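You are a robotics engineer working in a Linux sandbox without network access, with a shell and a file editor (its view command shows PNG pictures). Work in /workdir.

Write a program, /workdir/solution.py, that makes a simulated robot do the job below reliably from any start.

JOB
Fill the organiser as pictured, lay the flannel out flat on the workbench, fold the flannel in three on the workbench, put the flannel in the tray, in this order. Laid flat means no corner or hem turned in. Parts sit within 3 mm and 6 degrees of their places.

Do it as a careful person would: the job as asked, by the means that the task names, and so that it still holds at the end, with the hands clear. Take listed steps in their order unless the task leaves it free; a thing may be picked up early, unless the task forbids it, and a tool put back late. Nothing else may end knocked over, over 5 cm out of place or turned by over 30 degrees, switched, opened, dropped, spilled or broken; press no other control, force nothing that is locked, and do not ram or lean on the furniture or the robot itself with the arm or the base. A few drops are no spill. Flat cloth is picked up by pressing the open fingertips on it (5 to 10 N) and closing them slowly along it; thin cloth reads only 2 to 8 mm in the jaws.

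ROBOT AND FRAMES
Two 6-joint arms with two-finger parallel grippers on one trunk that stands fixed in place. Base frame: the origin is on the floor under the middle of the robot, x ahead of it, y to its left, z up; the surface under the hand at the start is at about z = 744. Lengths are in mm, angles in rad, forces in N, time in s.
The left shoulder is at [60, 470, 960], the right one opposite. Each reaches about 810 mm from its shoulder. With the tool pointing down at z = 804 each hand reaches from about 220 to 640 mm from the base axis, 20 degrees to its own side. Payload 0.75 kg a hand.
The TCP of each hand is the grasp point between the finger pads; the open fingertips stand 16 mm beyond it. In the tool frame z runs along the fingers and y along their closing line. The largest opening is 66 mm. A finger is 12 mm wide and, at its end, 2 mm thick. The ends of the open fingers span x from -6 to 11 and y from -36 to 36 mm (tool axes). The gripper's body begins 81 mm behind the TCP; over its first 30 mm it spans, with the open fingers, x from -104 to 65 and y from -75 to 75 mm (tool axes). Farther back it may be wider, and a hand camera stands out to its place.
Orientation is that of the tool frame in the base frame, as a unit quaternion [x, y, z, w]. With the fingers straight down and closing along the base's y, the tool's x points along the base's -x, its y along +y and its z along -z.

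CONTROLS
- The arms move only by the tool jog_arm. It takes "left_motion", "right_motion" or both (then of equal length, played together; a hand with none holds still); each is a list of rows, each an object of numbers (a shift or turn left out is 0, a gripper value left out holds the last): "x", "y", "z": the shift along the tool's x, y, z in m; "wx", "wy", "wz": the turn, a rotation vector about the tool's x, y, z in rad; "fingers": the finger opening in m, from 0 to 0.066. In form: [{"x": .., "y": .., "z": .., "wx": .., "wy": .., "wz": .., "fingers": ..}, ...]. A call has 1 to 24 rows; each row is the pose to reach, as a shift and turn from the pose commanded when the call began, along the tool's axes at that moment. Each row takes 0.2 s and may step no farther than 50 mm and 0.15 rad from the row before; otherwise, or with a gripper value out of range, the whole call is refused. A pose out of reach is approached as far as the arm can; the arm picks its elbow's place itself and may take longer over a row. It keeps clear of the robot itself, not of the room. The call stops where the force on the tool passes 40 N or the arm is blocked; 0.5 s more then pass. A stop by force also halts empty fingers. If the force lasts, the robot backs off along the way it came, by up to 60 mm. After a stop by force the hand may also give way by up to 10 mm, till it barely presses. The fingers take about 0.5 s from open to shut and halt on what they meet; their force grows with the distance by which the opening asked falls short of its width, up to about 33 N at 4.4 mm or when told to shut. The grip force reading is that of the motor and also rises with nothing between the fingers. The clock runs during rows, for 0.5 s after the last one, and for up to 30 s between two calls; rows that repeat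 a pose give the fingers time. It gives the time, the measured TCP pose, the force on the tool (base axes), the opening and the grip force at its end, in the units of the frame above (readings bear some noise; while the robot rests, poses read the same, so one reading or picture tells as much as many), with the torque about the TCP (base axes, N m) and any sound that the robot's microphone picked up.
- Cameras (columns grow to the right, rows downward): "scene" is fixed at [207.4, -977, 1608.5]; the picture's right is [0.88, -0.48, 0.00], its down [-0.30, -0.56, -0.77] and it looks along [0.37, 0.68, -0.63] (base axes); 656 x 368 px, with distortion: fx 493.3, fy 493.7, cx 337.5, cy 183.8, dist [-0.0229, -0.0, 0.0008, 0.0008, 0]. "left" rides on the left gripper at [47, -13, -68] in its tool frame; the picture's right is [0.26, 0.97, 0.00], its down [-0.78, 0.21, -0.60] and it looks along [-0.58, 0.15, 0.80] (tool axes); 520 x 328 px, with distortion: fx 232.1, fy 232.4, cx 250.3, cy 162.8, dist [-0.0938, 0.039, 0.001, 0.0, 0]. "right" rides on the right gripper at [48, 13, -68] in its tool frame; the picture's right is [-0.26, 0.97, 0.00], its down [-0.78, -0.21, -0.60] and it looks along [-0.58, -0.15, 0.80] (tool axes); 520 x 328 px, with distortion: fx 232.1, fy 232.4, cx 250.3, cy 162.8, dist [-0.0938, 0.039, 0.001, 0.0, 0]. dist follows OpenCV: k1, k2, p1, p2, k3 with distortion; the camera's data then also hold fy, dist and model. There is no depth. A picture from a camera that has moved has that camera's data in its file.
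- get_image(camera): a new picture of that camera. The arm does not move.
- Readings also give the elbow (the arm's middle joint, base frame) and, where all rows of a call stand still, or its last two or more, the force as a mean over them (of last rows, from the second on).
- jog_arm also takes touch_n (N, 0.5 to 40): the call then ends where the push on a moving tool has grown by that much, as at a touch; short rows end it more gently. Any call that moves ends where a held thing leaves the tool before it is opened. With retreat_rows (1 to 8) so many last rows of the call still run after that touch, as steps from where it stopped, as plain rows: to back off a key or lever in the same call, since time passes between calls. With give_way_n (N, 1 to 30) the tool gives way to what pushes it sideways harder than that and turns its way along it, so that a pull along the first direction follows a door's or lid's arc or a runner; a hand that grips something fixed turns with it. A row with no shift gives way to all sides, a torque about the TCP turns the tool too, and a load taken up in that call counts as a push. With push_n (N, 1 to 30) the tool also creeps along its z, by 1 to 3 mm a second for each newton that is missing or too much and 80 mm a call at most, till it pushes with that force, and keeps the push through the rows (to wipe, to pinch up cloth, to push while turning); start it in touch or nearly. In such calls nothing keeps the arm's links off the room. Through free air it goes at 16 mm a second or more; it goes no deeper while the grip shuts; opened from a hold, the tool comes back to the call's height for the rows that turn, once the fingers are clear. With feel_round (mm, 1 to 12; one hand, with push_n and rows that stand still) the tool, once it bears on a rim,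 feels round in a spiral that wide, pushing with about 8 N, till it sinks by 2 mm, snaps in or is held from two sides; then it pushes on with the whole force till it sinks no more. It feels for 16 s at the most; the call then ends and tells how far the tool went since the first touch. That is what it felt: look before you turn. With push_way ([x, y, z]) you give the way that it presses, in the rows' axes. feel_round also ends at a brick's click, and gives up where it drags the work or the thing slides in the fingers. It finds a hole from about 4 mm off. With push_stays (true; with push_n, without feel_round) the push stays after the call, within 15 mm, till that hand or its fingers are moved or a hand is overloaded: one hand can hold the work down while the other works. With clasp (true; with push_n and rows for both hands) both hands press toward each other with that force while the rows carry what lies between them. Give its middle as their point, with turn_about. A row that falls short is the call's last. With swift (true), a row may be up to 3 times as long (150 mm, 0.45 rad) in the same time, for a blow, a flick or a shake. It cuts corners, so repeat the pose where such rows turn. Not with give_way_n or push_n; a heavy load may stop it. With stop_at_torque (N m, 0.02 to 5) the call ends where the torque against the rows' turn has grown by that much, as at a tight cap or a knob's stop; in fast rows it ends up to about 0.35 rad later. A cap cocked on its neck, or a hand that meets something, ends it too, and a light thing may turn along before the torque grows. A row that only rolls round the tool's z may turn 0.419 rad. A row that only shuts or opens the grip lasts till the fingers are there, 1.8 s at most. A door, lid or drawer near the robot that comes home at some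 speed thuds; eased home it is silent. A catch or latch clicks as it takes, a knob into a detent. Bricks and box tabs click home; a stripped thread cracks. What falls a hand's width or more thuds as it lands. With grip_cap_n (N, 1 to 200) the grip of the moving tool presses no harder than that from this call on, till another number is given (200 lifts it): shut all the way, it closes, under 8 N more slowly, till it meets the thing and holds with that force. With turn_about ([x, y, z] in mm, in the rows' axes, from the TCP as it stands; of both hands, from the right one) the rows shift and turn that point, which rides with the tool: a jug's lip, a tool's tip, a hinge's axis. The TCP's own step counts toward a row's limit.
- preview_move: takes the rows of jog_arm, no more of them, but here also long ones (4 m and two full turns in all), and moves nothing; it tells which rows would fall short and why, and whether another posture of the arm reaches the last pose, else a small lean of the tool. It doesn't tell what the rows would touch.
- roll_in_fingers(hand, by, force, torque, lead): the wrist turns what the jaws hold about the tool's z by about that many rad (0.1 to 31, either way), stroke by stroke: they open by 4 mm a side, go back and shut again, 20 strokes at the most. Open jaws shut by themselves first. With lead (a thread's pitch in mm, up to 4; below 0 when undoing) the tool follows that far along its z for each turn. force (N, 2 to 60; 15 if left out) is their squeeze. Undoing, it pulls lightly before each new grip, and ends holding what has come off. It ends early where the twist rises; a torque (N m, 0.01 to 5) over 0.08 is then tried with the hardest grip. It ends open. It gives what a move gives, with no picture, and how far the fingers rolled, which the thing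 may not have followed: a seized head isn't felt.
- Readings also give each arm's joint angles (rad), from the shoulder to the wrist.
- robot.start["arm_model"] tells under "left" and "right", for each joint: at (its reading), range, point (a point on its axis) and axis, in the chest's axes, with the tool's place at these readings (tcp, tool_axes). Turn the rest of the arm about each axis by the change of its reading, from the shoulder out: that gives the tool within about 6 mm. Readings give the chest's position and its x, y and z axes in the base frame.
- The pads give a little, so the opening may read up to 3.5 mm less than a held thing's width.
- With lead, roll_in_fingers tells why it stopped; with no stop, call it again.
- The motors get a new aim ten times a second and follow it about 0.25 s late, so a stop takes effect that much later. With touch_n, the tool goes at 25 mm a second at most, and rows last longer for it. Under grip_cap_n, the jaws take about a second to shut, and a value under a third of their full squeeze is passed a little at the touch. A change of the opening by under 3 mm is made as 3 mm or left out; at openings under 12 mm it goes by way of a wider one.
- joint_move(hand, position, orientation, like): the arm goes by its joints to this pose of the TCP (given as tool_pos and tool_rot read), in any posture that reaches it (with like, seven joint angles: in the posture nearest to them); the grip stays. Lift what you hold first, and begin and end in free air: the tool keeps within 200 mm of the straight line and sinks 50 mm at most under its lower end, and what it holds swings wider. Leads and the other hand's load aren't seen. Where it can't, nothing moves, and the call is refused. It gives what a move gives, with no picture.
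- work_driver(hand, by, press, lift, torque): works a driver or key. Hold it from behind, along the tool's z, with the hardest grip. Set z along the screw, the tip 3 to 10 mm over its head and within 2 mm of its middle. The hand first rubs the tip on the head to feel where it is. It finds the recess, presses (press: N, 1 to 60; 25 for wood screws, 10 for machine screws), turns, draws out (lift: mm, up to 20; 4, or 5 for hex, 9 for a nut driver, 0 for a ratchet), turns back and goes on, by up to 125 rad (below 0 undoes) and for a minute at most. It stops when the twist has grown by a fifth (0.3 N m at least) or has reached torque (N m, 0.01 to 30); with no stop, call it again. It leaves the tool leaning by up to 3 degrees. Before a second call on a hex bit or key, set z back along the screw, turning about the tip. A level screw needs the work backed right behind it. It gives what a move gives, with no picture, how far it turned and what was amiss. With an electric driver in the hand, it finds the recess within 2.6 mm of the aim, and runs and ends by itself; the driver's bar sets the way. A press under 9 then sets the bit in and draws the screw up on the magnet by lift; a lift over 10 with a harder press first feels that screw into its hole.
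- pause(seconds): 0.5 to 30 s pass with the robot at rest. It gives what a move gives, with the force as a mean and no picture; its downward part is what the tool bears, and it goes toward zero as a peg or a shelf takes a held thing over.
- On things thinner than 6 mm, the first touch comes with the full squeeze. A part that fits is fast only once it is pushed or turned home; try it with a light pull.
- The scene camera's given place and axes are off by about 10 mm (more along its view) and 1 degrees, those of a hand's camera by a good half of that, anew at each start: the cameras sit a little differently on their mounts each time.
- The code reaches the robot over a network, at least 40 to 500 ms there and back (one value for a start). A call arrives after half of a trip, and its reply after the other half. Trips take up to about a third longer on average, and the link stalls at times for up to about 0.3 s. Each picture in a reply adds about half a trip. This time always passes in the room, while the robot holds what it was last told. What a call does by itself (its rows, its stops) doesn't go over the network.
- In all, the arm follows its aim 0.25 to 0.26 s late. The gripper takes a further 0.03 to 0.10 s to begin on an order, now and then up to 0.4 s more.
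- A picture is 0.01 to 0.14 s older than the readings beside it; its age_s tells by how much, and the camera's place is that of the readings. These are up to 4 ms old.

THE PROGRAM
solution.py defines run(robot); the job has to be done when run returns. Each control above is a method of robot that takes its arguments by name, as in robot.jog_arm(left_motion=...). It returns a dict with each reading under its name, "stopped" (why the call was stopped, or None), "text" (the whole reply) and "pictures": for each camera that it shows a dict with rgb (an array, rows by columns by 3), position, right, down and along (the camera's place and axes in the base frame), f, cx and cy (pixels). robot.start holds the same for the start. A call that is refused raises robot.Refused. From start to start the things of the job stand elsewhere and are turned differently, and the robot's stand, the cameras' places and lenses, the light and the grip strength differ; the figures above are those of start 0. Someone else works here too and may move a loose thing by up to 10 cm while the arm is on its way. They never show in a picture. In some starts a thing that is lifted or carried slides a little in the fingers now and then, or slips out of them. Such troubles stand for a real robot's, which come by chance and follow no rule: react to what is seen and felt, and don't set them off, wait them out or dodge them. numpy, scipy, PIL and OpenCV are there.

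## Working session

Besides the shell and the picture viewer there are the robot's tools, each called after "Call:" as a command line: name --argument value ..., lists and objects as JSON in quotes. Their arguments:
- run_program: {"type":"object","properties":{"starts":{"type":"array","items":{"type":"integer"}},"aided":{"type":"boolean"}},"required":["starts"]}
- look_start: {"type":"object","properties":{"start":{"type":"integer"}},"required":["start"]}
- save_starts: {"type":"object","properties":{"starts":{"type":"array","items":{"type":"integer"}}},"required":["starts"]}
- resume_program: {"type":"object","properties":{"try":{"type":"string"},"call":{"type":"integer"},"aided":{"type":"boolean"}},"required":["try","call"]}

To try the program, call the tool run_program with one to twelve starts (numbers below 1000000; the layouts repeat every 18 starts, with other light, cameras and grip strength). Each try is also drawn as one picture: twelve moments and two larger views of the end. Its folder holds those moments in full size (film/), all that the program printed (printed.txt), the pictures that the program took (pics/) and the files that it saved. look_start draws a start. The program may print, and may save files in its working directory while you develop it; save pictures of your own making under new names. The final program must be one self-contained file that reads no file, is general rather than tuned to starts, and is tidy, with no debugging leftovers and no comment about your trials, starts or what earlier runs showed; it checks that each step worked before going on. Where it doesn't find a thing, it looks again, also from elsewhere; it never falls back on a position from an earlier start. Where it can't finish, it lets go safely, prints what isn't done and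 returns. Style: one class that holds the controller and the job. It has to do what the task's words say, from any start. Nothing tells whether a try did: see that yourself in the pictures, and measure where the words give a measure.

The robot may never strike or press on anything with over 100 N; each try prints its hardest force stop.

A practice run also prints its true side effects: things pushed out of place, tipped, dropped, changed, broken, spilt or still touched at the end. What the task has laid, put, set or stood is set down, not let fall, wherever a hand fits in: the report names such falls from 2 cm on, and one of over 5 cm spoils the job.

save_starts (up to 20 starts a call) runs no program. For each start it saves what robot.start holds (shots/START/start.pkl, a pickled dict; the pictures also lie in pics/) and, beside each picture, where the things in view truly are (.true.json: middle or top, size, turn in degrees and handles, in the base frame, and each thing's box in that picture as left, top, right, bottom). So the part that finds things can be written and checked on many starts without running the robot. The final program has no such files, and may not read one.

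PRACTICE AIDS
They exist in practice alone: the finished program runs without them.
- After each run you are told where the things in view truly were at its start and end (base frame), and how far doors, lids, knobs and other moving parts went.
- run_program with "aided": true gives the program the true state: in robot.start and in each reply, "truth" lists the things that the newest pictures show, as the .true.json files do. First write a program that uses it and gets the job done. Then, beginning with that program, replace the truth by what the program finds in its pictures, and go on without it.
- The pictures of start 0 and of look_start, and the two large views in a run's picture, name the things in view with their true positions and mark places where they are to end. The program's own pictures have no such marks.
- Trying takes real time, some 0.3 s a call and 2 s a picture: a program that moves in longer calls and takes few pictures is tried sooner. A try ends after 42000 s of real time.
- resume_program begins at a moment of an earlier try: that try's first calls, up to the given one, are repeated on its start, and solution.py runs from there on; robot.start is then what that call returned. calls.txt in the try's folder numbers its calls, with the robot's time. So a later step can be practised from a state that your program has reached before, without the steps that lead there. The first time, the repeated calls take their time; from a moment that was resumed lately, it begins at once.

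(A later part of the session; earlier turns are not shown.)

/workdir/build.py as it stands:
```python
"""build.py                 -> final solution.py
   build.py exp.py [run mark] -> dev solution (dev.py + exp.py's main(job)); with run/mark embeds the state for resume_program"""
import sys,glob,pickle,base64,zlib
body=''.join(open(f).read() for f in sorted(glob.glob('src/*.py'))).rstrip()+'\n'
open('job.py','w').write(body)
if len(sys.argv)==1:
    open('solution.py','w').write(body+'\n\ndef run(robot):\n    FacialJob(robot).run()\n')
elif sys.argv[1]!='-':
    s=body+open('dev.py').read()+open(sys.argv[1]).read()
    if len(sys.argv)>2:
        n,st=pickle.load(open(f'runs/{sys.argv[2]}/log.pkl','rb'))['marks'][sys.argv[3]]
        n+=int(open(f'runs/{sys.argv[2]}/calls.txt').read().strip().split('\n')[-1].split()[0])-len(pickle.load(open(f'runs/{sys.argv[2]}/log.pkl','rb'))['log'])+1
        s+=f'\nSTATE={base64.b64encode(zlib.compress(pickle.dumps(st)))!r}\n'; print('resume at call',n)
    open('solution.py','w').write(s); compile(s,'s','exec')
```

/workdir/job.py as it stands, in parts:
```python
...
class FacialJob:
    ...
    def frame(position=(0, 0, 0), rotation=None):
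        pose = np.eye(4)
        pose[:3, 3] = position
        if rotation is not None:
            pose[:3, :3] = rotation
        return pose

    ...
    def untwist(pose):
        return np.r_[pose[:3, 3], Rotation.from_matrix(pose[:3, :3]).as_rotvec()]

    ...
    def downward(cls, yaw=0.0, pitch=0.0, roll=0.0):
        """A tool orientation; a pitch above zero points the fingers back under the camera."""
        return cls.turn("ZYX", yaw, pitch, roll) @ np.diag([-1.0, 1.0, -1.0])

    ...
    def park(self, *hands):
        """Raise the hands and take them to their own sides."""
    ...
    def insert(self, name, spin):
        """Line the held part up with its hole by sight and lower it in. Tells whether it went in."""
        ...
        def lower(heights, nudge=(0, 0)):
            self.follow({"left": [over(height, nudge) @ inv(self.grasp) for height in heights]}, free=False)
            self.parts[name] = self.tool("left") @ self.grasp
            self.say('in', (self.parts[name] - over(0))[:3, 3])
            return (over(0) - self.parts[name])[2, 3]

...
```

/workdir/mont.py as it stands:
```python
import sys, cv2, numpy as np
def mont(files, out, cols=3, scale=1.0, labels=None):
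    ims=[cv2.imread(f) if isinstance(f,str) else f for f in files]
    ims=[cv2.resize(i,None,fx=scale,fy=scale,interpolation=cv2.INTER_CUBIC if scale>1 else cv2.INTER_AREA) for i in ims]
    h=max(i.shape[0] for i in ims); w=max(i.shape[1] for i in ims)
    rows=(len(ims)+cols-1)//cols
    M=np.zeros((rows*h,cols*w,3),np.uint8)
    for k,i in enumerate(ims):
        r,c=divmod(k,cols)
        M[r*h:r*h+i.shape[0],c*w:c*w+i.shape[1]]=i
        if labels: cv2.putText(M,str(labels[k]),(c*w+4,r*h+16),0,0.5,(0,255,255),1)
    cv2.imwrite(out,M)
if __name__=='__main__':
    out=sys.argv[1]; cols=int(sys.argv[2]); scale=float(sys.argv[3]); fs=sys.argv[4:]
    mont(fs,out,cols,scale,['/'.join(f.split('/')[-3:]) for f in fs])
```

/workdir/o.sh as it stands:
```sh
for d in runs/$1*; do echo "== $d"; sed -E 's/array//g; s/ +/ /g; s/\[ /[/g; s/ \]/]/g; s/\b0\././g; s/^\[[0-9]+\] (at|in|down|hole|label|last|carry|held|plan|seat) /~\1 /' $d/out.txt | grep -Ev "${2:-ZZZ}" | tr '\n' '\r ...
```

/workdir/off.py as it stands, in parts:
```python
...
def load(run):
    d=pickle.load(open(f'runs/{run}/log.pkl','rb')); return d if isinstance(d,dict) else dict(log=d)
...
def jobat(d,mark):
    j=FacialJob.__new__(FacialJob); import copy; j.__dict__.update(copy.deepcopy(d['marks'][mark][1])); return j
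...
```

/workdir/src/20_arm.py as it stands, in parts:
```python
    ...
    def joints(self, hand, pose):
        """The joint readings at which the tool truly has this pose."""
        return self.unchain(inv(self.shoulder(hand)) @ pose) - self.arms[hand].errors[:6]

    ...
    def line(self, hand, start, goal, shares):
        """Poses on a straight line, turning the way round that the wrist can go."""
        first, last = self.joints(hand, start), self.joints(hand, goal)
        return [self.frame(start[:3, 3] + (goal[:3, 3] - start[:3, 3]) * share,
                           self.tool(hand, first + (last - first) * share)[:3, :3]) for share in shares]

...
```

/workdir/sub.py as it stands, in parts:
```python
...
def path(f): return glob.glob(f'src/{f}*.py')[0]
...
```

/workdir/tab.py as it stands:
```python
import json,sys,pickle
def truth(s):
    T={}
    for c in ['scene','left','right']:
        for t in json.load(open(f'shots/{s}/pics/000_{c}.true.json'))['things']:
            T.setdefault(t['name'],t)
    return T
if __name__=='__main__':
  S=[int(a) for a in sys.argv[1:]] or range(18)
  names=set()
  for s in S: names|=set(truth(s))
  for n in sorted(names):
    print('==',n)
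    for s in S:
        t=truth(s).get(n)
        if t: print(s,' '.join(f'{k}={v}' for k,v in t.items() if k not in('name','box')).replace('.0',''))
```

Call:
run_program --starts '[36,37,42]' --aided true

```text
start 36: the program ran to its end; ended at 451 s after 254 calls; force stops 0; side effects: none; picture: runs/023_start36/film.png
truly, at the start (base frame, mm): cleanser bottle middle [406.0, 219.0, 791.0], turned -88.0 degrees; rose toner flask middle [407.0, 470.0, 756.0], turned -13.0 degrees; serum dropper bottle middle [331.0, 353.0, 786.0], turned -50.0 degrees; clay mask pot middle [323.0, 291.0, 770.0], turned -88.0 degrees; mask mixing cup middle [337.0, 188.0, 768.0], turned 34.0 degrees; eye balm pot middle [275.0, 372.0, 768.0], turned -168.0 degrees; flannel middle [488.0, 2.0, 756.0], its own corners [[511.0, -90.0, 742.0], [502.0, -19.0, 742.0], [526.0, 185.0, 750.0], [633.0, -32.0, 743.0]], 41% lying open; workbench top [641.0, -41.0, 739.0], turned -88.0 degrees; cloth tray top [488.0, -311.0, 743.0], turned -115.0 degrees; facial kit board middle [437.0, 296.0, 743.0], turned -88.0 degrees; tray middle [488.0, -311.0, 749.0], turned -115.0 degrees; facial organiser middle [532.0, 300.0, 760.0], turned -88.0 degrees
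truly, at the end (base frame, mm): cleanser bottle middle [560.0, 367.0, 801.0], turned -87.0 degrees; rose toner flask middle [563.0, 301.0, 799.0], turned 92.0 degrees; serum dropper bottle middle [566.0, 235.0, 796.0], turned -87.0 degrees; clay mask pot middle [499.0, 365.0, 780.0], turned -86.0 degrees; mask mixing cup middle [503.0, 298.0, 778.0], turned -164.0 degrees; eye balm pot middle [506.0, 232.0, 778.0], turned -87.0 degrees; flannel middle [488.0, 2.0, 756.0], its own corners [[511.0, -90.0, 742.0], [502.0, -19.0, 742.0], [526.0, 185.0, 750.0], [633.0, -32.0, 743.0]], 41% lying open; workbench top [641.0, -41.0, 739.0], turned -88.0 degrees; cloth tray top [488.0, -311.0, 743.0], turned -115.0 degrees; facial kit board middle [438.0, 296.0, 743.0], turned -88.0 degrees; facial organiser middle [532.0, 300.0, 760.0], turned -88.0 degrees; facial leaflet middle [765.0, 286.0, 871.0], turned -83.0 degrees; tray middle [488.0, -311.0, 749.0], turned -115.0 degrees

start 37: the program ran to its end; ended at 518 s after 292 calls; force stops 0; side effects: none; picture: runs/023_start37/film.png
truly, at the start (base frame, mm): cleanser bottle middle [361.0, 408.0, 800.0], turned -180.0 degrees; rose toner flask middle [303.0, 448.0, 798.0], turned -5.0 degrees; serum dropper bottle middle [351.0, 550.0, 761.0], turned -175.0 degrees; clay mask pot middle [282.0, 377.0, 779.0], turned -84.0 degrees; mask mixing cup middle [265.0, 289.0, 777.0], turned -88.0 degrees; eye balm pot middle [244.0, 469.0, 777.0], turned 108.0 degrees; flannel middle [467.0, 99.0, 765.0], its own corners [[495.0, 8.0, 751.0], [482.0, 79.0, 751.0], [492.0, 285.0, 759.0], [614.0, 74.0, 752.0]], 41% lying open; workbench top [622.0, 66.0, 748.0], turned -84.0 degrees; tray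 middle [507.0, -285.0, 758.0], turned -109.0 degrees; facial kit board middle [397.0, 389.0, 752.0], turned -84.0 degrees; facial organiser middle [491.0, 399.0, 769.0], turned -84.0 degrees
truly, at the end (base frame, mm): cleanser bottle middle [515.0, 467.0, 810.0], turned -84.0 degrees; rose toner flask middle [521.0, 402.0, 808.0], turned -83.0 degrees; serum dropper bottle middle [527.0, 336.0, 805.0], turned -83.0 degrees; clay mask pot middle [455.0, 463.0, 789.0], turned -83.0 degrees; mask mixing cup middle [461.0, 396.0, 787.0], turned 68.0 degrees; eye balm pot middle [244.0, 469.0, 777.0], turned 108.0 degrees; flannel middle [467.0, 99.0, 765.0], its own corners [[495.0, 8.0, 751.0], [482.0, 79.0, 751.0], [492.0, 285.0, 759.0], [614.0, 74.0, 752.0]], 41% lying open; workbench top [622.0, 66.0, 748.0], turned -84.0 degrees; cloth tray top [507.0, -285.0, 752.0], turned -109.0 degrees; facial kit board middle [397.0, 389.0, 752.0], turned -84.0 degrees; facial organiser middle [490.0, 399.0, 769.0], turned -85.0 degrees; tray middle [507.0, -285.0, 758.0], turned -109.0 degrees

start 42: the program ran to its end; ended at 571 s after 362 calls; force stops 0; side effects: none; picture: runs/023_start42/film.png
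truly, at the start (base frame, mm): cleanser bottle middle [375.0, 282.0, 787.0], turned -83.0 degrees; rose toner flask middle [355.0, 454.0, 785.0], turned -119.0 degrees; serum dropper bottle middle [334.0, 392.0, 782.0], turned 1.0 degrees; clay mask pot middle [266.0, 373.0, 766.0], turned -51.0 degrees; mask mixing cup middle [307.0, 215.0, 761.0], turned -172.0 degrees; eye balm pot middle [288.0, 444.0, 764.0], turned 99.0 degrees; flannel middle [474.0, 71.0, 752.0], its own corners [[504.0, -19.0, 738.0], [490.0, 51.0, 738.0], [497.0, 257.0, 746.0], [622.0, 49.0, 739.0]], 41% lying open; workbench top [631.0, 40.0, 735.0], turned -83.0 degrees; cloth tray top [472.0, -188.0, 739.0], turned -106.0 degrees; facial kit board middle [401.0, 360.0, 739.0], turned -83.0 degrees; facial organiser middle [495.0, 372.0, 756.0], turned -83.0 degrees; tray middle [472.0, -188.0, 745.0], turned -106.0 degrees
truly, at the end (base frame, mm): cleanser bottle middle [518.0, 440.0, 797.0], turned -83.0 degrees; rose toner flask middle [525.0, 375.0, 795.0], turned -82.0 degrees; serum dropper bottle middle [533.0, 310.0, 792.0], turned -83.0 degrees; clay mask pot middle [458.0, 433.0, 776.0], turned -84.0 degrees; mask mixing cup middle [466.0, 367.0, 774.0], turned -23.0 degrees; eye balm pot middle [473.0, 302.0, 774.0], turned -81.0 degrees; flannel middle [474.0, 71.0, 752.0], its own corners [[504.0, -19.0, 738.0], [490.0, 51.0, 738.0], [497.0, 257.0, 746.0], [622.0, 49.0, 739.0]], 41% lying open; workbench top [631.0, 40.0, 735.0], turned -83.0 degrees; cloth tray top [472.0, -188.0, 739.0], turned -106.0 degrees; facial kit board middle [401.0, 360.0, 739.0], turned -83.0 degrees; facial organiser middle [495.0, 371.0, 756.0], turned -83.0 degrees; facial leaflet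 middle [769.0, 365.0, 868.0], turned -64.0 degrees; tray middle [472.0, -188.0, 745.0], turned -106.0 degrees
```

```bash
cd /workdir; bash o.sh 023 MARK
```

```text
== runs/023_start36
[28] {'organiser': ([534.5, 306.2, 2.9]), 'leaflet': ([767.4, 297.1, 6.9]), 'tray': ([492.8, -306.8, -24.4]), 'board': ([439.6, 301.3, 2.9])} 737.7321225652374
[42] inspected cleanser [408.7 224.5 790.2] 0; plan cleanser 340 340 28.2 23.8; last look .88 [-.4 .1 .]; carry 50; held 1 .81 [.3 -.4 .8 .9 -.6 .2] 36.0; hole 398 .9 [-1.2 .9]; hole 50 1.0 [.4 -.3]; at [-.6 -.5 2.9]; in [-.4 .5 -4.5]; in [-.4 .1 -15.2]; held 1 .73 [1.3 -.5 .2 -.4 -1.2 .] 36.0; in [2.2 -.5 -14.7]; seat cleanser .8 [1.4 .2 -.] .4 2; label -.0 1.0 true -1.0
[68] inspected toner [407.5 475.6 753.6] 89
[68] stand toner 7.3 [-37. -44. .] [5.6 -. -8.3]; last look .41 [-1.2 -.1 .]; carry 57; held 1 .62 [-3.1 .7 -.2 .6 2.5 -1.3] 33.6
[89] inspected toner [403.3 256.3 787.7] 0; plan toner 0 0 35.5 8.6; last look .81 [.7 -.2 -.]; carry 50; held 1 .71 [-.9 -.6 -1.3 -. -.4 .2] 33.2; hole 296 1.0 [.5 -.1]; hole 31 1.0 [-. -.1]; at [.2 -.2 2.5]; in [.3 -.3 -5.1]; in [.3 .4 -15.7]; held 1 .67 [-2. .3 .7 .2 1.1 -.4] 33.2; in [-.3 -.1 -14.8]; seat toner .62 [-.4 -.6 -1.8] 2.3 2; label 1.9 2.0 true -180.0
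[116] inspected serum [332.9 356.8 784.8] 0; plan serum 350 350 9.1 9.5; last look .79 [-.5 -.1 .]; carry 50
 [call 122] STOPPED stopped in row 4 (left hand): the held thing left the tool; the commanded pose is now the measured one; seat serum .28 [.2 -.2 -1.7] .4 2
[144] inspected serum [332.9 360.8 784.6] 0; plan serum 350 350 12.3 9.5; last look .75 [.1 -. .]; carry 50; held 1 .74 [-.8 .4 2.5 -. -.9 -.] 25.6; hole 222 1.0 [-.1 -.]; hole 62 1.0 [-. -.]; at [.6 .5 3.3]; in [-.6 .6 -5.5]; in [-.9 .4 -14.1]; held 1 .64 [-.2 -.2 .1 -.2 -. .] 25.6; in [.2 -.3 -14.]; seat serum .84 [-.4 -.2 -.5] 1.3 2; label -.9 2.0 true -1.0
[172] inspected clay pot [324.6 295.2 769.1] 0; plan clay pot 340 340 26.2 9.8; last look .72 [.3 .1 .]; carry 50; held 1 .74 [-.9 -.3 .3 . 1.4 .1] 49.6; hole 184 1.0 [.2 .2]; hole 34 1.0 [-.3 -.2]; at [-. .1 3.7]; in [.1 -. -3.5]; in [-.5 .1 -15.5]; held 1 .67 [1.6 -.5 -1.1 -.5 -1.5 .] 49.6; in [1.3 -.3 -16.6]; seat clay pot .79 [-.1 -.1 -.1] 1.3 2; label -1.0 2.0 true -2.0
[197] inspected cup [340.3 191.5 766.7] 0; plan cup 0 220 26.8 8.9; last look .51 [-.4 -.5 .]; carry 50; held 1 .77 [-. -.4 1.8 -.3 .7 -.] 49.2; hole 55 1.0 [-. -.1]; hole 54 .98 [. -.]; at [-.3 .1 2.]; in [1.4 -.6 -5.]; in [1.6 .2 -14.7]; held 1 .77 [-1.7 -.2 1.1 .2 1.5 -.] 49.2; in [2.5 1.2 -13.8]; seat cup .76 [.4 -1.1 -.] .9 2
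[228] inspected eye balm [276.8 376.1 766.] 0; plan eye balm 330 330 23.1 7.7; last look .67 [-.2 . -.]; carry 59; held 1 .65 [-.2 .2 2.1 -.8 -1.4 .] 32.8; hole 45 1.0 [1.4 .2]; hole 45 1.0 [-. -.]; at [.5 .4 2.4]; in [2.6 -.5 1.3]; in [2.8 -.7 1.3]; in [3. -.9 1.2]; in [3.1 -1. 1.1]; held 1 .65 [.1 -.1 .1 -.2 -.3 .] 32.8; hole 53 1.0 [-1.5 -.2]; hole 53 1.0 [-. .]; at [-.7 .3 2.6]; in [.9 .1 -4.2
== runs/023_start37
[27] {'organiser': ([488.4, 404.9, 6.7]), 'leaflet': ([726.9, 357.4, -7.3]), 'tray': ([504.6, -281.8, -18.5]), 'board': ([394.1, 393.9, 6.7])} 746.238284653801
[41] inspected cleanser [358.5 412.8 799.3] 0; plan cleanser 340 340 10.1 23.8; last look .87 [-.2 -.2 .]; carry 49; held 1 .78 [-.4 .2 .8 . -.5 .] 36.3; hole 327 1.0 [-1. -.]; hole 49 1.0 [-. -.1]; at [-.5 .5 2.1]; in [. -.4 -3.2]; in [.7 -.5 -14.7]; held 1 .74 [.5 .1 . .1 -.4 .] 36.3; in [1.9 -.1 -14.8]; seat cleanser .84 [2.1 -1. .8] .3 2; label 1.0 1.0 true .0
[69] inspected toner [299.6 452.3 797.] 0; plan toner 0 0 17.3 6.9; last look .77 [.4 -.1 -.]; carry 49; held 1 .64 [-.3 -. .6 -.2 -.4 -.2] 33.3; hole 259 1.0 [.7 -.]; hole 28 1.0 [. .]; at [-.2 .1 2.7]; in [.2 -.1 -5.1]; in [.7 -.1 -14.9]; held 1 .6 [.2 -.1 .6 . -.4 -.6] 33.3; in [1.1 -.4 -14.4]; seat toner .73 [-.9 -.6 .3] 1.4 2; label -.7 1.0 true -1.0
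[98] inspected serum [346.5 554.7 759.5] 90
[98] stand serum 7.2 [-48. 88. .] [-8.5 . -5.3]; last look .72 [-.6 -.2 -.]; carry 37; held 1 .72 [-1.2 .6 -.4 -.1 1.2 .1] 25.9
[121] inspected serum [337.8 478.5 794.2] 0; plan serum 350 350 29.8 9.3; last look .77 [.1 -. .]; carry 89; held 1 .6 [3.2 .2 3.5 .3 -5.7 .2] 25.5; hole 164 .99 [.2 .2]; hole 60 .95 [.1 -.2]; at [.4 -.5 3.6]; in [3.6 .2 1.9]; in [4.4 .3 1.4]; in [4.4 .2 1.4]; in [4.6 .2 1.2]; held 1 .66 [-.8 .4 -.3 .4 2.3 -.1] 25.5; hole 89 .53 [-1.3 .7]; hole 0 .0 [-. .]; carry 32; held 1 .67 [-4.6 -.2 -1.2 -.3 
[160] inspected serum [336.7 476.3 793.9] 0; plan serum 350 350 29.4 9.3; last look .79 [.2 .2 .]; carry 89; held 1 .69 [3.6 -.5 3.1 .5 -5.7 .2] 25.5; hole 108 .63 [-1.3 .3]; hole 67 .97 [-1.6 .]; at [-.1 -.4 3.1]; in [2.9 . 1.6]; in [3.7 .2 1.1]; in [3.7 .2 1.1]; in [3.7 .2 1.1]; held 1 .68 [-1.1 .3 -.2 .4 2.9 -.1] 25.5; hole 129 .72 [-.1 .5]; hole 26 .55 [-.4 -.4]; at [-.6 .4 3.1]; in [2.6 -.4 1
[209] inspected serum [335.3 476.3 793.6] 0; plan serum 350 350 29.2 8.6; last look .81 [-.1 .1 .]; carry 82; held 1 .67 [1.7 -. 2.3 .2 -.7 -.] 25.5; hole 78 .57 [.4 -.1]; hole 53 1.0 [-.1 -.8]; at [-.1 -.5 2.8]; in [-.3 .5 -5.2]; in [.5 -.9 -14.1]; held 12 .62 [-1.8 .7 -.8 .5 2.3 -.1] 25.5; in [-.2 -.8 -14.9]; seat serum .8 [-.7 -1.3 .6] 1.4 2; label -2.0 2.0 true -2.0
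[238] inspected clay pot [279.9 380.3 778.5] 0; plan clay pot 340 340 21.9 9.8; last look .7 [-.3 -.5 -.]; carry 49; held 1 .71 [-.1 .3 -.1 -.2 1.1 .] 50.0; hole 98 .67 [1. .4]; hole 30 1.0 [.7 .4]; at [-. .1 2.8]; in [-1.1 .4 -4.7]; in [-.2 .4 -15.4]; held 1 .68 [1.2 -.2 -.9 -.5 -.9 -.] 50.0; in [2. .5 -15.8]; seat clay pot .78 [.2 -.1 .5] 2.0 2; label -1.0 3.0 true -2.0
[264] inspected cup [263.2 292.6 775.9] 0; plan cup 0 220 27.5 7.7; last look .56 [-.2 -.4 .]; carry 49; held 1 .81 [-1. -.2 1.8 -.2 .9 -.1] 49.6; hole 43 1.0 [-1. -.]; hole 43 1.0 [. .]; at [-.4 -.6 2.9]; in [-.7 1.1 -4.3]; in [.9 .2 -15.1]; held 1 .69 [1.9 .2 -.3 -.2 -2.2 -.1] 49.6; in [.5 -.7 -16.4]; seat cup .73 [-. -.8 .9] .5 2
[292] inspected eye balm [240.9 472.3 775.2] 0; plan eye balm 340 340 -100 6.0
Traceback (most recent call last):
 File "solution.py", line 1389, in run
 try: main(job)
 ~~~~^^^^^
 File "solution.py", line 1417, in main
 if name not in j.seated: j.place(name); j.mark(name)
 ~~~~~~~^^^^^^
 File "solution.py", line 1316, in place
 hold, spin = self.plan_hold(name)
 ~~~~~~~~~~~~~~^^^^^^
 File "solution.py", line 1212, in plan_hold
 raise self.Trouble(f"the hand has no room to take the {name}")
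<run_path>.FacialJob.Trouble: the hand has no room to take the eye balm

== runs/023_start42
[28] {'organiser': ([492.6, 373. , 7.1]), 'leaflet': ([771.7, 362.4, 25.1]), 'tray': ([467. , -187.9, -16.3]), 'board': ([398.3, 361.2, 7.1])} 732.3131489397915
[42] inspected cleanser [372.8 283. 785.1] 0; plan cleanser 340 340 40.6 23.8; last look .78 [-.3 .1 .]; carry 49; held 1 .8 [.1 -.1 .7 . -.5 -.2] 36.0; hole 339 1.0 [-.3 .5]; hole 48 1.0 [-.1 .3]; at [-.2 .1 2.6]; in [.2 .6 -4.6]; in [.8 -.6 -14.6]; held 1 .77 [-.2 . -. . .1 -.1] 36.0; in [.8 -.6 -14.6]; seat cleanser .83 [1.7 -.4 1.2] 1.2 2; label .0 1.0 true -1.0
[68] inspected toner [352.3 455.2 782.9] 0; plan toner 0 0 17.2 7.3; last look .72 [-.4 . -.]; carry 49; held 1 .69 [-.1 .3 .8 -. -.4 -1.1] 33.3; hole 248 1.0 [.1 -.8]; hole 32 1.0 [-. .1]; at [-.5 -.2 1.9]; in [-.1 .1 -4.7]; in [. .3 -14.9]; held 1 .7 [.8 -. .5 -. -1. -.4] 33.3; in [1.3 -. -14.5]; seat toner .74 [-.7 -.7 -.8] 1.8 2; label -.1 1.0 true -1.0
[96] inspected serum [332. 392.2 779.7] 0; plan serum 350 350 14.4 9.2; last look .78 [-.2 .2 .]; carry 50; held 1 .66 [4. -.4 2.8 -.5 -5.7 .1] 25.8; hole 137 .91 [-.3 .6]; hole 65 .97 [.1 -.3]; at [.5 .5 2.3]; in [3.2 -.4 .8]; in [3.4 -.4 .8]; in [3.9 -.6 .9]; in [4.9 -.6 -.1]; held 1 .63 [-1.2 .5 -.3 1.1 3.1 .1] 25.8; hole 156 .89 [-.2 .3]; hole 25 .53 [-.3 -.1]; at [-.4 .4 1.8]; in [2.3 -.5 1.2
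[171] inspected serum [355.6 312.9 779.7] 0; plan serum 350 350 29.2 9.0; last look .78 [-.5 .1 .]; carry 50; held 1 .67 [3.9 -.5 3.1 -.4 -5.8 .2] 25.8; hole 154 .97 [-.4 .3]; hole 64 .97 [.1 -.2]; at [-. -.2 3.]; in [2.5 .1 1.6]; in [2.7 .2 1.6]; in [4.4 -.3 .6]; in [4.4 -.3 .6]; held 1 .65 [-1.1 .2 -.2 .5 2.5 .] 25.8; hole 136 .77 [.1 .]; hole 31 .69 [-1.2 .2]; at [.3 -.2 4.1]; in [1.5 -.1 1.8];
[234] inspected clay pot [263.5 373.7 764.2] 0; plan clay pot 340 340 18.8 9.8; last look .75 [-.3 -.1 .]; carry 49; held 1 .7 [-1. -. .4 .2 1.1 .1] 49.9; hole 149 1.0 [.2 -.8]; hole 23 1.0 [.1 .5]; at [-1.7 .1 2.6]; in [1.1 .3 -.9]; in [.9 .2 -1.1]; in [1.1 .3 -1.4]; in [.9 .3 -1.6]; held 1 .69 [1.9 -.7 .2 -1.1 -3.4 -.1] 49.9; hole 171 1.0 [.2 -.4]; hole 48 1.0 [.1 .3]; at [.1 -.2 3.2]; in [-.3 -
[274] inspected cup [305.8 214.9 758.1] 16; plan cup 0 220 26.7 8.1; last look .05 [-.5 -.8 .]
[295] inspected cup [263.1 160.9 753.4] 0; plan cup 0 220 26.9 8.1; last look .49 [-.2 -.7 .]; carry 58; held 1 .8 [-.4 .7 2.8 .1 1. -.] 49.6; hole 48 .94 [-.2 .2]; hole 47 .92 [. -.]; at [.6 .3 3.1]; in [-.4 -.5 -4.2]; in [1.1 .1 -15.1]; held 1 .78 [1.6 -.1 -.4 -.4 -1.7 -.] 49.6; in [1.2 -.6 -16.7]; seat cup .74 [-.3 -.7 .9] .5 2
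[324] inspected eye balm [285.3 444.8 761.2] 0; plan eye balm 330 330 23.7 7.8; last look .69 [-.3 .7 .]; carry 66; held 1 .71 [-.5 -.1 -1.1 -.4 -.9 -.] 32.5; hole 47 1.0 [-.1 -.1]; hole 48 1.0 [. .]; at [.3 -.6 3.4]; in [.1 -.5 -3.9]; in [.5 -.4 -14.6]; held 1 .73 [-.5 .4 .3 .3 .7 .] 32.5; in [.2 . -14.5]; seat eye balm .65 [1.3 -.4 -.3] .5 2; label 5.0 2.0 true 3.0
[351] turn -20 4.9887237728066225 3.0806510343270403; last look .58 [-.1 -.2 .]; seat eye balm .67 [1.4 . -.4] .4 2; label -1.0 2.0 true -2.0
```

```bash
cd /workdir && cat > t14.py <<'E'
from off import *
ims=[];lab=[]
for run,rng in (('023_start36',range(92,108)),('023_start37',range(72,88)),('023_start37',range(124,132))):
    d=load(run); L=d['log']
    for n in rng:
        if L[n].get('pictures'): p=L[n]['pictures']['left']; ims.append(p['rgb'][20:240,170:350,::-1]); lab.append(str(n))
mont(ims,'tmp/a.png',6,1.6,lab)
j=jobat(d,'cup'); print(j.arms['left'].limits.round(2).tolist())
for z in (0,70,140): print(j.joints('left',j.frame((241,472,j.bench+48+z),j.downward(170))).round(2).tolist())
E
python3 t14.py; python3 - <<'E'
import sys; sys.path.insert(0,'/workdir')
import os; os.chdir('/workdir')
from tab import truth
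import numpy as np
for s in range(18):
    T=truth(s); print(s,sorted(round(np.hypot(t['centre'][0]-60,t['centre'][1]-470)) for n,t in T.items() if any(k in n for k in ('bottle','pot','cup','flask')))[:2],end='; ')
E
```

```text
[[-3.05, 3.05], [-1.82, 1.22], [0.03, 3.11], [-3.05, 3.05], [-1.83, 2.2], [-3.05, 3.05]]
[0.01, -0.04, 2.71, -0.03, 0.46, -2.98]
[0.01, -0.34, 2.63, -0.03, 0.84, -2.98]
[0.01, -0.51, 2.47, -0.03, 1.17, -2.98]
0 [236, 295]; 1 [184, 241]; 2 [174, 226]; 3 [234, 302]; 4 [228, 280]; 5 [266, 269]; 6 [228, 229]; 7 [230, 263]; 8 [302, 334]; 9 [281, 306]; 10 [198, 236]; 11 [200, 269]; 12 [274, 300]; 13 [230, 266]; 14 [304, 333]; 15 [196, 282]; 16 [222, 280]; 17 [283, 289]; 
```

View /workdir/tmp/a.png

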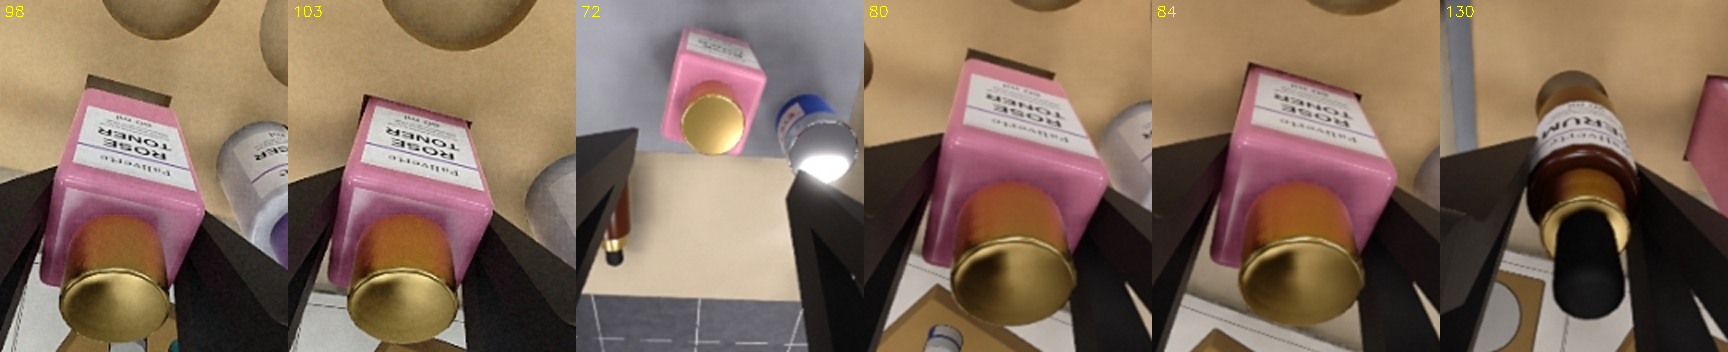

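```bash
cd /workdir
cat > e9.py <<'E'

def main(j):
    j.park('left'); a=j.arms['left']; texts=set()
    for b in (0,-35):
      for z in (48,110):
        for r in (130,150,170,190,220):
            o=''
            for yaw in range(-210,150,30):
                P=j.frame((60+r*np.cos(np.radians(b)),470+r*np.sin(np.radians(b)),j.bench+z),j.downward(yaw))
                rows=[dict(zip(("x","y","z","wx","wy","wz"),map(float,j.untwist(inv(a.aim)@p)*[1e-3,1e-3,1e-3,1,1,1]))) for p in j.line('left',a.aim,P,[.3,.6,1])]
                t=j.robot.preview_move(left_motion=rows)['text']; import re
                k=re.sub(r'[\d.]+','#',t)
                if k not in texts: texts.add(k); print(t[:330])
                o+=' %d:%s'%(yaw,'.' if 'short' not in t or 'no row' in t.lower() else (re.findall(r'(\d+) mm',t) or ['?'])[-1])
            print(b,z,r,round(j.joints('left',P)[2],2),o)
E
python3 build.py e9.py
```

```text
(no output)
```

Call:
run_program --starts '[1]' --aided true

```text
start 1: the program ran to its end; ended at 13 s after 241 calls; force stops 0; side effects: none; picture: runs/024_start1/film.png
truly, at the start (base frame, mm): cleanser bottle middle [362.0, 408.0, 792.0], turned -180.0 degrees; rose toner flask middle [303.0, 448.0, 790.0], turned -6.0 degrees; serum dropper bottle middle [351.0, 550.0, 753.0], turned -175.0 degrees; clay mask pot middle [282.0, 377.0, 771.0], turned -84.0 degrees; mask mixing cup middle [265.0, 289.0, 769.0], turned -88.0 degrees; eye balm pot middle [244.0, 469.0, 769.0], turned 108.0 degrees; flannel middle [467.0, 99.0, 757.0], its own corners [[495.0, 8.0, 743.0], [482.0, 79.0, 743.0], [492.0, 285.0, 751.0], [614.0, 74.0, 744.0]], 41% lying open; workbench top [622.0, 66.0, 740.0], turned -84.0 degrees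; cloth tray top [507.0, -285.0, 744.0], turned -109.0 degrees; facial kit board middle [397.0, 389.0, 744.0], turned -84.0 degrees; facial organiser middle [491.0, 399.0, 761.0], turned -84.0 degrees; tray middle [507.0, -285.0, 750.0], turned -109.0 degrees
truly, at the end (base frame, mm): cleanser bottle middle [362.0, 408.0, 792.0], turned -180.0 degrees; rose toner flask middle [303.0, 448.0, 790.0], turned -6.0 degrees; serum dropper bottle middle [351.0, 550.0, 753.0], turned -175.0 degrees; clay mask pot middle [282.0, 377.0, 771.0], turned -84.0 degrees; mask mixing cup middle [265.0, 289.0, 769.0], turned -88.0 degrees; eye balm pot middle [244.0, 469.0, 769.0], turned 108.0 degrees; flannel middle [467.0, 99.0, 757.0], its own corners [[495.0, 8.0, 743.0], [482.0, 79.0, 743.0], [492.0, 285.0, 751.0], [614.0, 74.0, 744.0]], 41% lying open; workbench top [622.0, 66.0, 740.0], turned -84.0 degrees; cloth tray top [507.0, -285.0, 744.0], turned -109.0 degrees; facial kit board middle [397.0, 389.0, 744.0], turned -84.0 degrees; facial organiser middle [491.0, 399.0, 761.0], turned -84.0 degrees; tray middle [507.0, -285.0, 750.0], turned -109.0 degrees
```

```bash
cd /workdir && cat runs/024*/out.txt
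```

```text
left hand would fall short: row 3 (row 3: the arm would meet the robot's body; short by 65.0 mm and 0.611 rad; no clear posture reaches the last pose from here)
0 48 130 2.89  -210:0 -180:0 -150:0 -120:0 -90:0 -60:0 -30:0 0:0 30:0 60:0 90:0 120:0
left hand would fall short: row 3 (row 3: the arm would meet the robot's body; short by 44.0 mm and 0.419 rad; no clear posture reaches the last pose from here; it does with the tool turned by [-0.14, 0.506, 0.0] rad about the base axes)
left hand would fall short: row 3 (row 3: the arm would meet the robot's body; short by 26.0 mm and 0.0 rad; no clear posture reaches the last pose from here; it does with the tool turned by [0.0, 0.262, 0.0] rad about the base axes)
0 48 150 2.83  -210:0 -180:0 -150:0 -120:0 -90:0 -60:0 -30:0 0:0 30:0 60:0 90:0 120:0
every row is in reach
0 48 170 2.76  -210:0 -180:0 -150:0 -120:0 -90:0 -60:0 -30:0 0:0 30:. 60:0 90:0 120:0
0 48 190 2.69  -210:0 -180:0 -150:0 -120:. -90:. -60:. -30:. 0:. 30:. 60:. 90:. 120:.
left hand would fall short: row 3 (row 3: joint 6 at its end (1 is at the shoulder); short by 4.0 mm and 0.052 rad; no clear posture reaches the last pose from here; it does with the tool turned by [0.262, 0.0, 0.0] rad about the base axes)
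0 48 220 2.59  -210:. -180:0 -150:. -120:. -90:. -60:. -30:. 0:. 30:. 60:. 90:. 120:.
0 110 130 2.8  -210:0 -180:0 -150:0 -120:0 -90:0 -60:0 -30:0 0:. 30:0 60:0 90:0 120:0
left hand would fall short: row 3 (row 3: joint 6 at its end (1 is at the shoulder); short by 4.0 mm and 0.052 rad; no clear posture reaches the last pose from here; it does with the tool turned by [-0.192, 0.192, 0.0] rad about the base axes)
0 110 150 2.75  -210:. -180:0 -150:. -120:0 -90:0 -60:0 -30:. 0:. 30:. 60:0 90:0 120:0
0 110 170 2.69  -210:. -180:0 -150:. -120:. -90:. -60:. -30:. 0:. 30:. 60:. 90:. 120:.
0 110 190 2.62  -210:. -180:0 -150:. -120:. -90:. -60:. -30:. 0:. 30:. 60:. 90:. 120:.
0 110 220 2.53  -210:. -180:0 -150:. -120:. -90:. -60:. -30:. 0:. 30:. 60:. 90:. 120:.
-35 48 130 2.89  -210:0 -180:0 -150:0 -120:0 -90:0 -60:0 -30:0 0:0 30:0 60:0 90:0 120:0
-35 48 150 2.83  -210:0 -180:0 -150:0 -120:0 -90:0 -60:0 -30:0 0:0 30:0 60:0 90:0 120:0
-35 48 170 2.76  -210:0 -180:0 -150:0 -120:0 -90:0 -60:0 -30:0 0:0 30:0 60:0 90:0 120:0
-35 48 190 2.69  -210:0 -180:. -150:0 -120:0 -90:0 -60:0 -30:0 0:. 30:0 60:0 90:0 120:0
left hand would fall short: row 3 (row 3: joint 6 at its end (1 is at the shoulder); short by 4.0 mm and 0.14 rad; another posture of the arm reaches the last pose)
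-35 48 220 2.59  -210:0 -180:. -150:. -120:. -90:. -60:0 -30:. 0:. 30:. 60:0 90:. 120:.
-35 110 130 2.8  -210:0 -180:0 -150:0 -120:0 -90:0 -60:0 -30:. 0:0 30:0 60:0 90:0 120:0
-35 110 150 2.75  -210:0 -180:. -150:0 -120:0 -90:0 -60:. -30:. 0:. 30:0 60:0 90:0 120:.
-35 110 170 2.69  -210:0 -180:. -150:. -120:. -90:. -60:. -30:. 0:. 30:. 60:. 90:. 120:.
-35 110 190 2.62  -210:0 -180:. -150:. -120:. -90:. -60:. -30:. 0:. 30:. 60:. 90:. 120:.
-35 110 220 2.53  -210:0 -180:. -150:. -120:. -90:. -60:. -30:. 0:. 30:. 60:. 90:. 120:.
```

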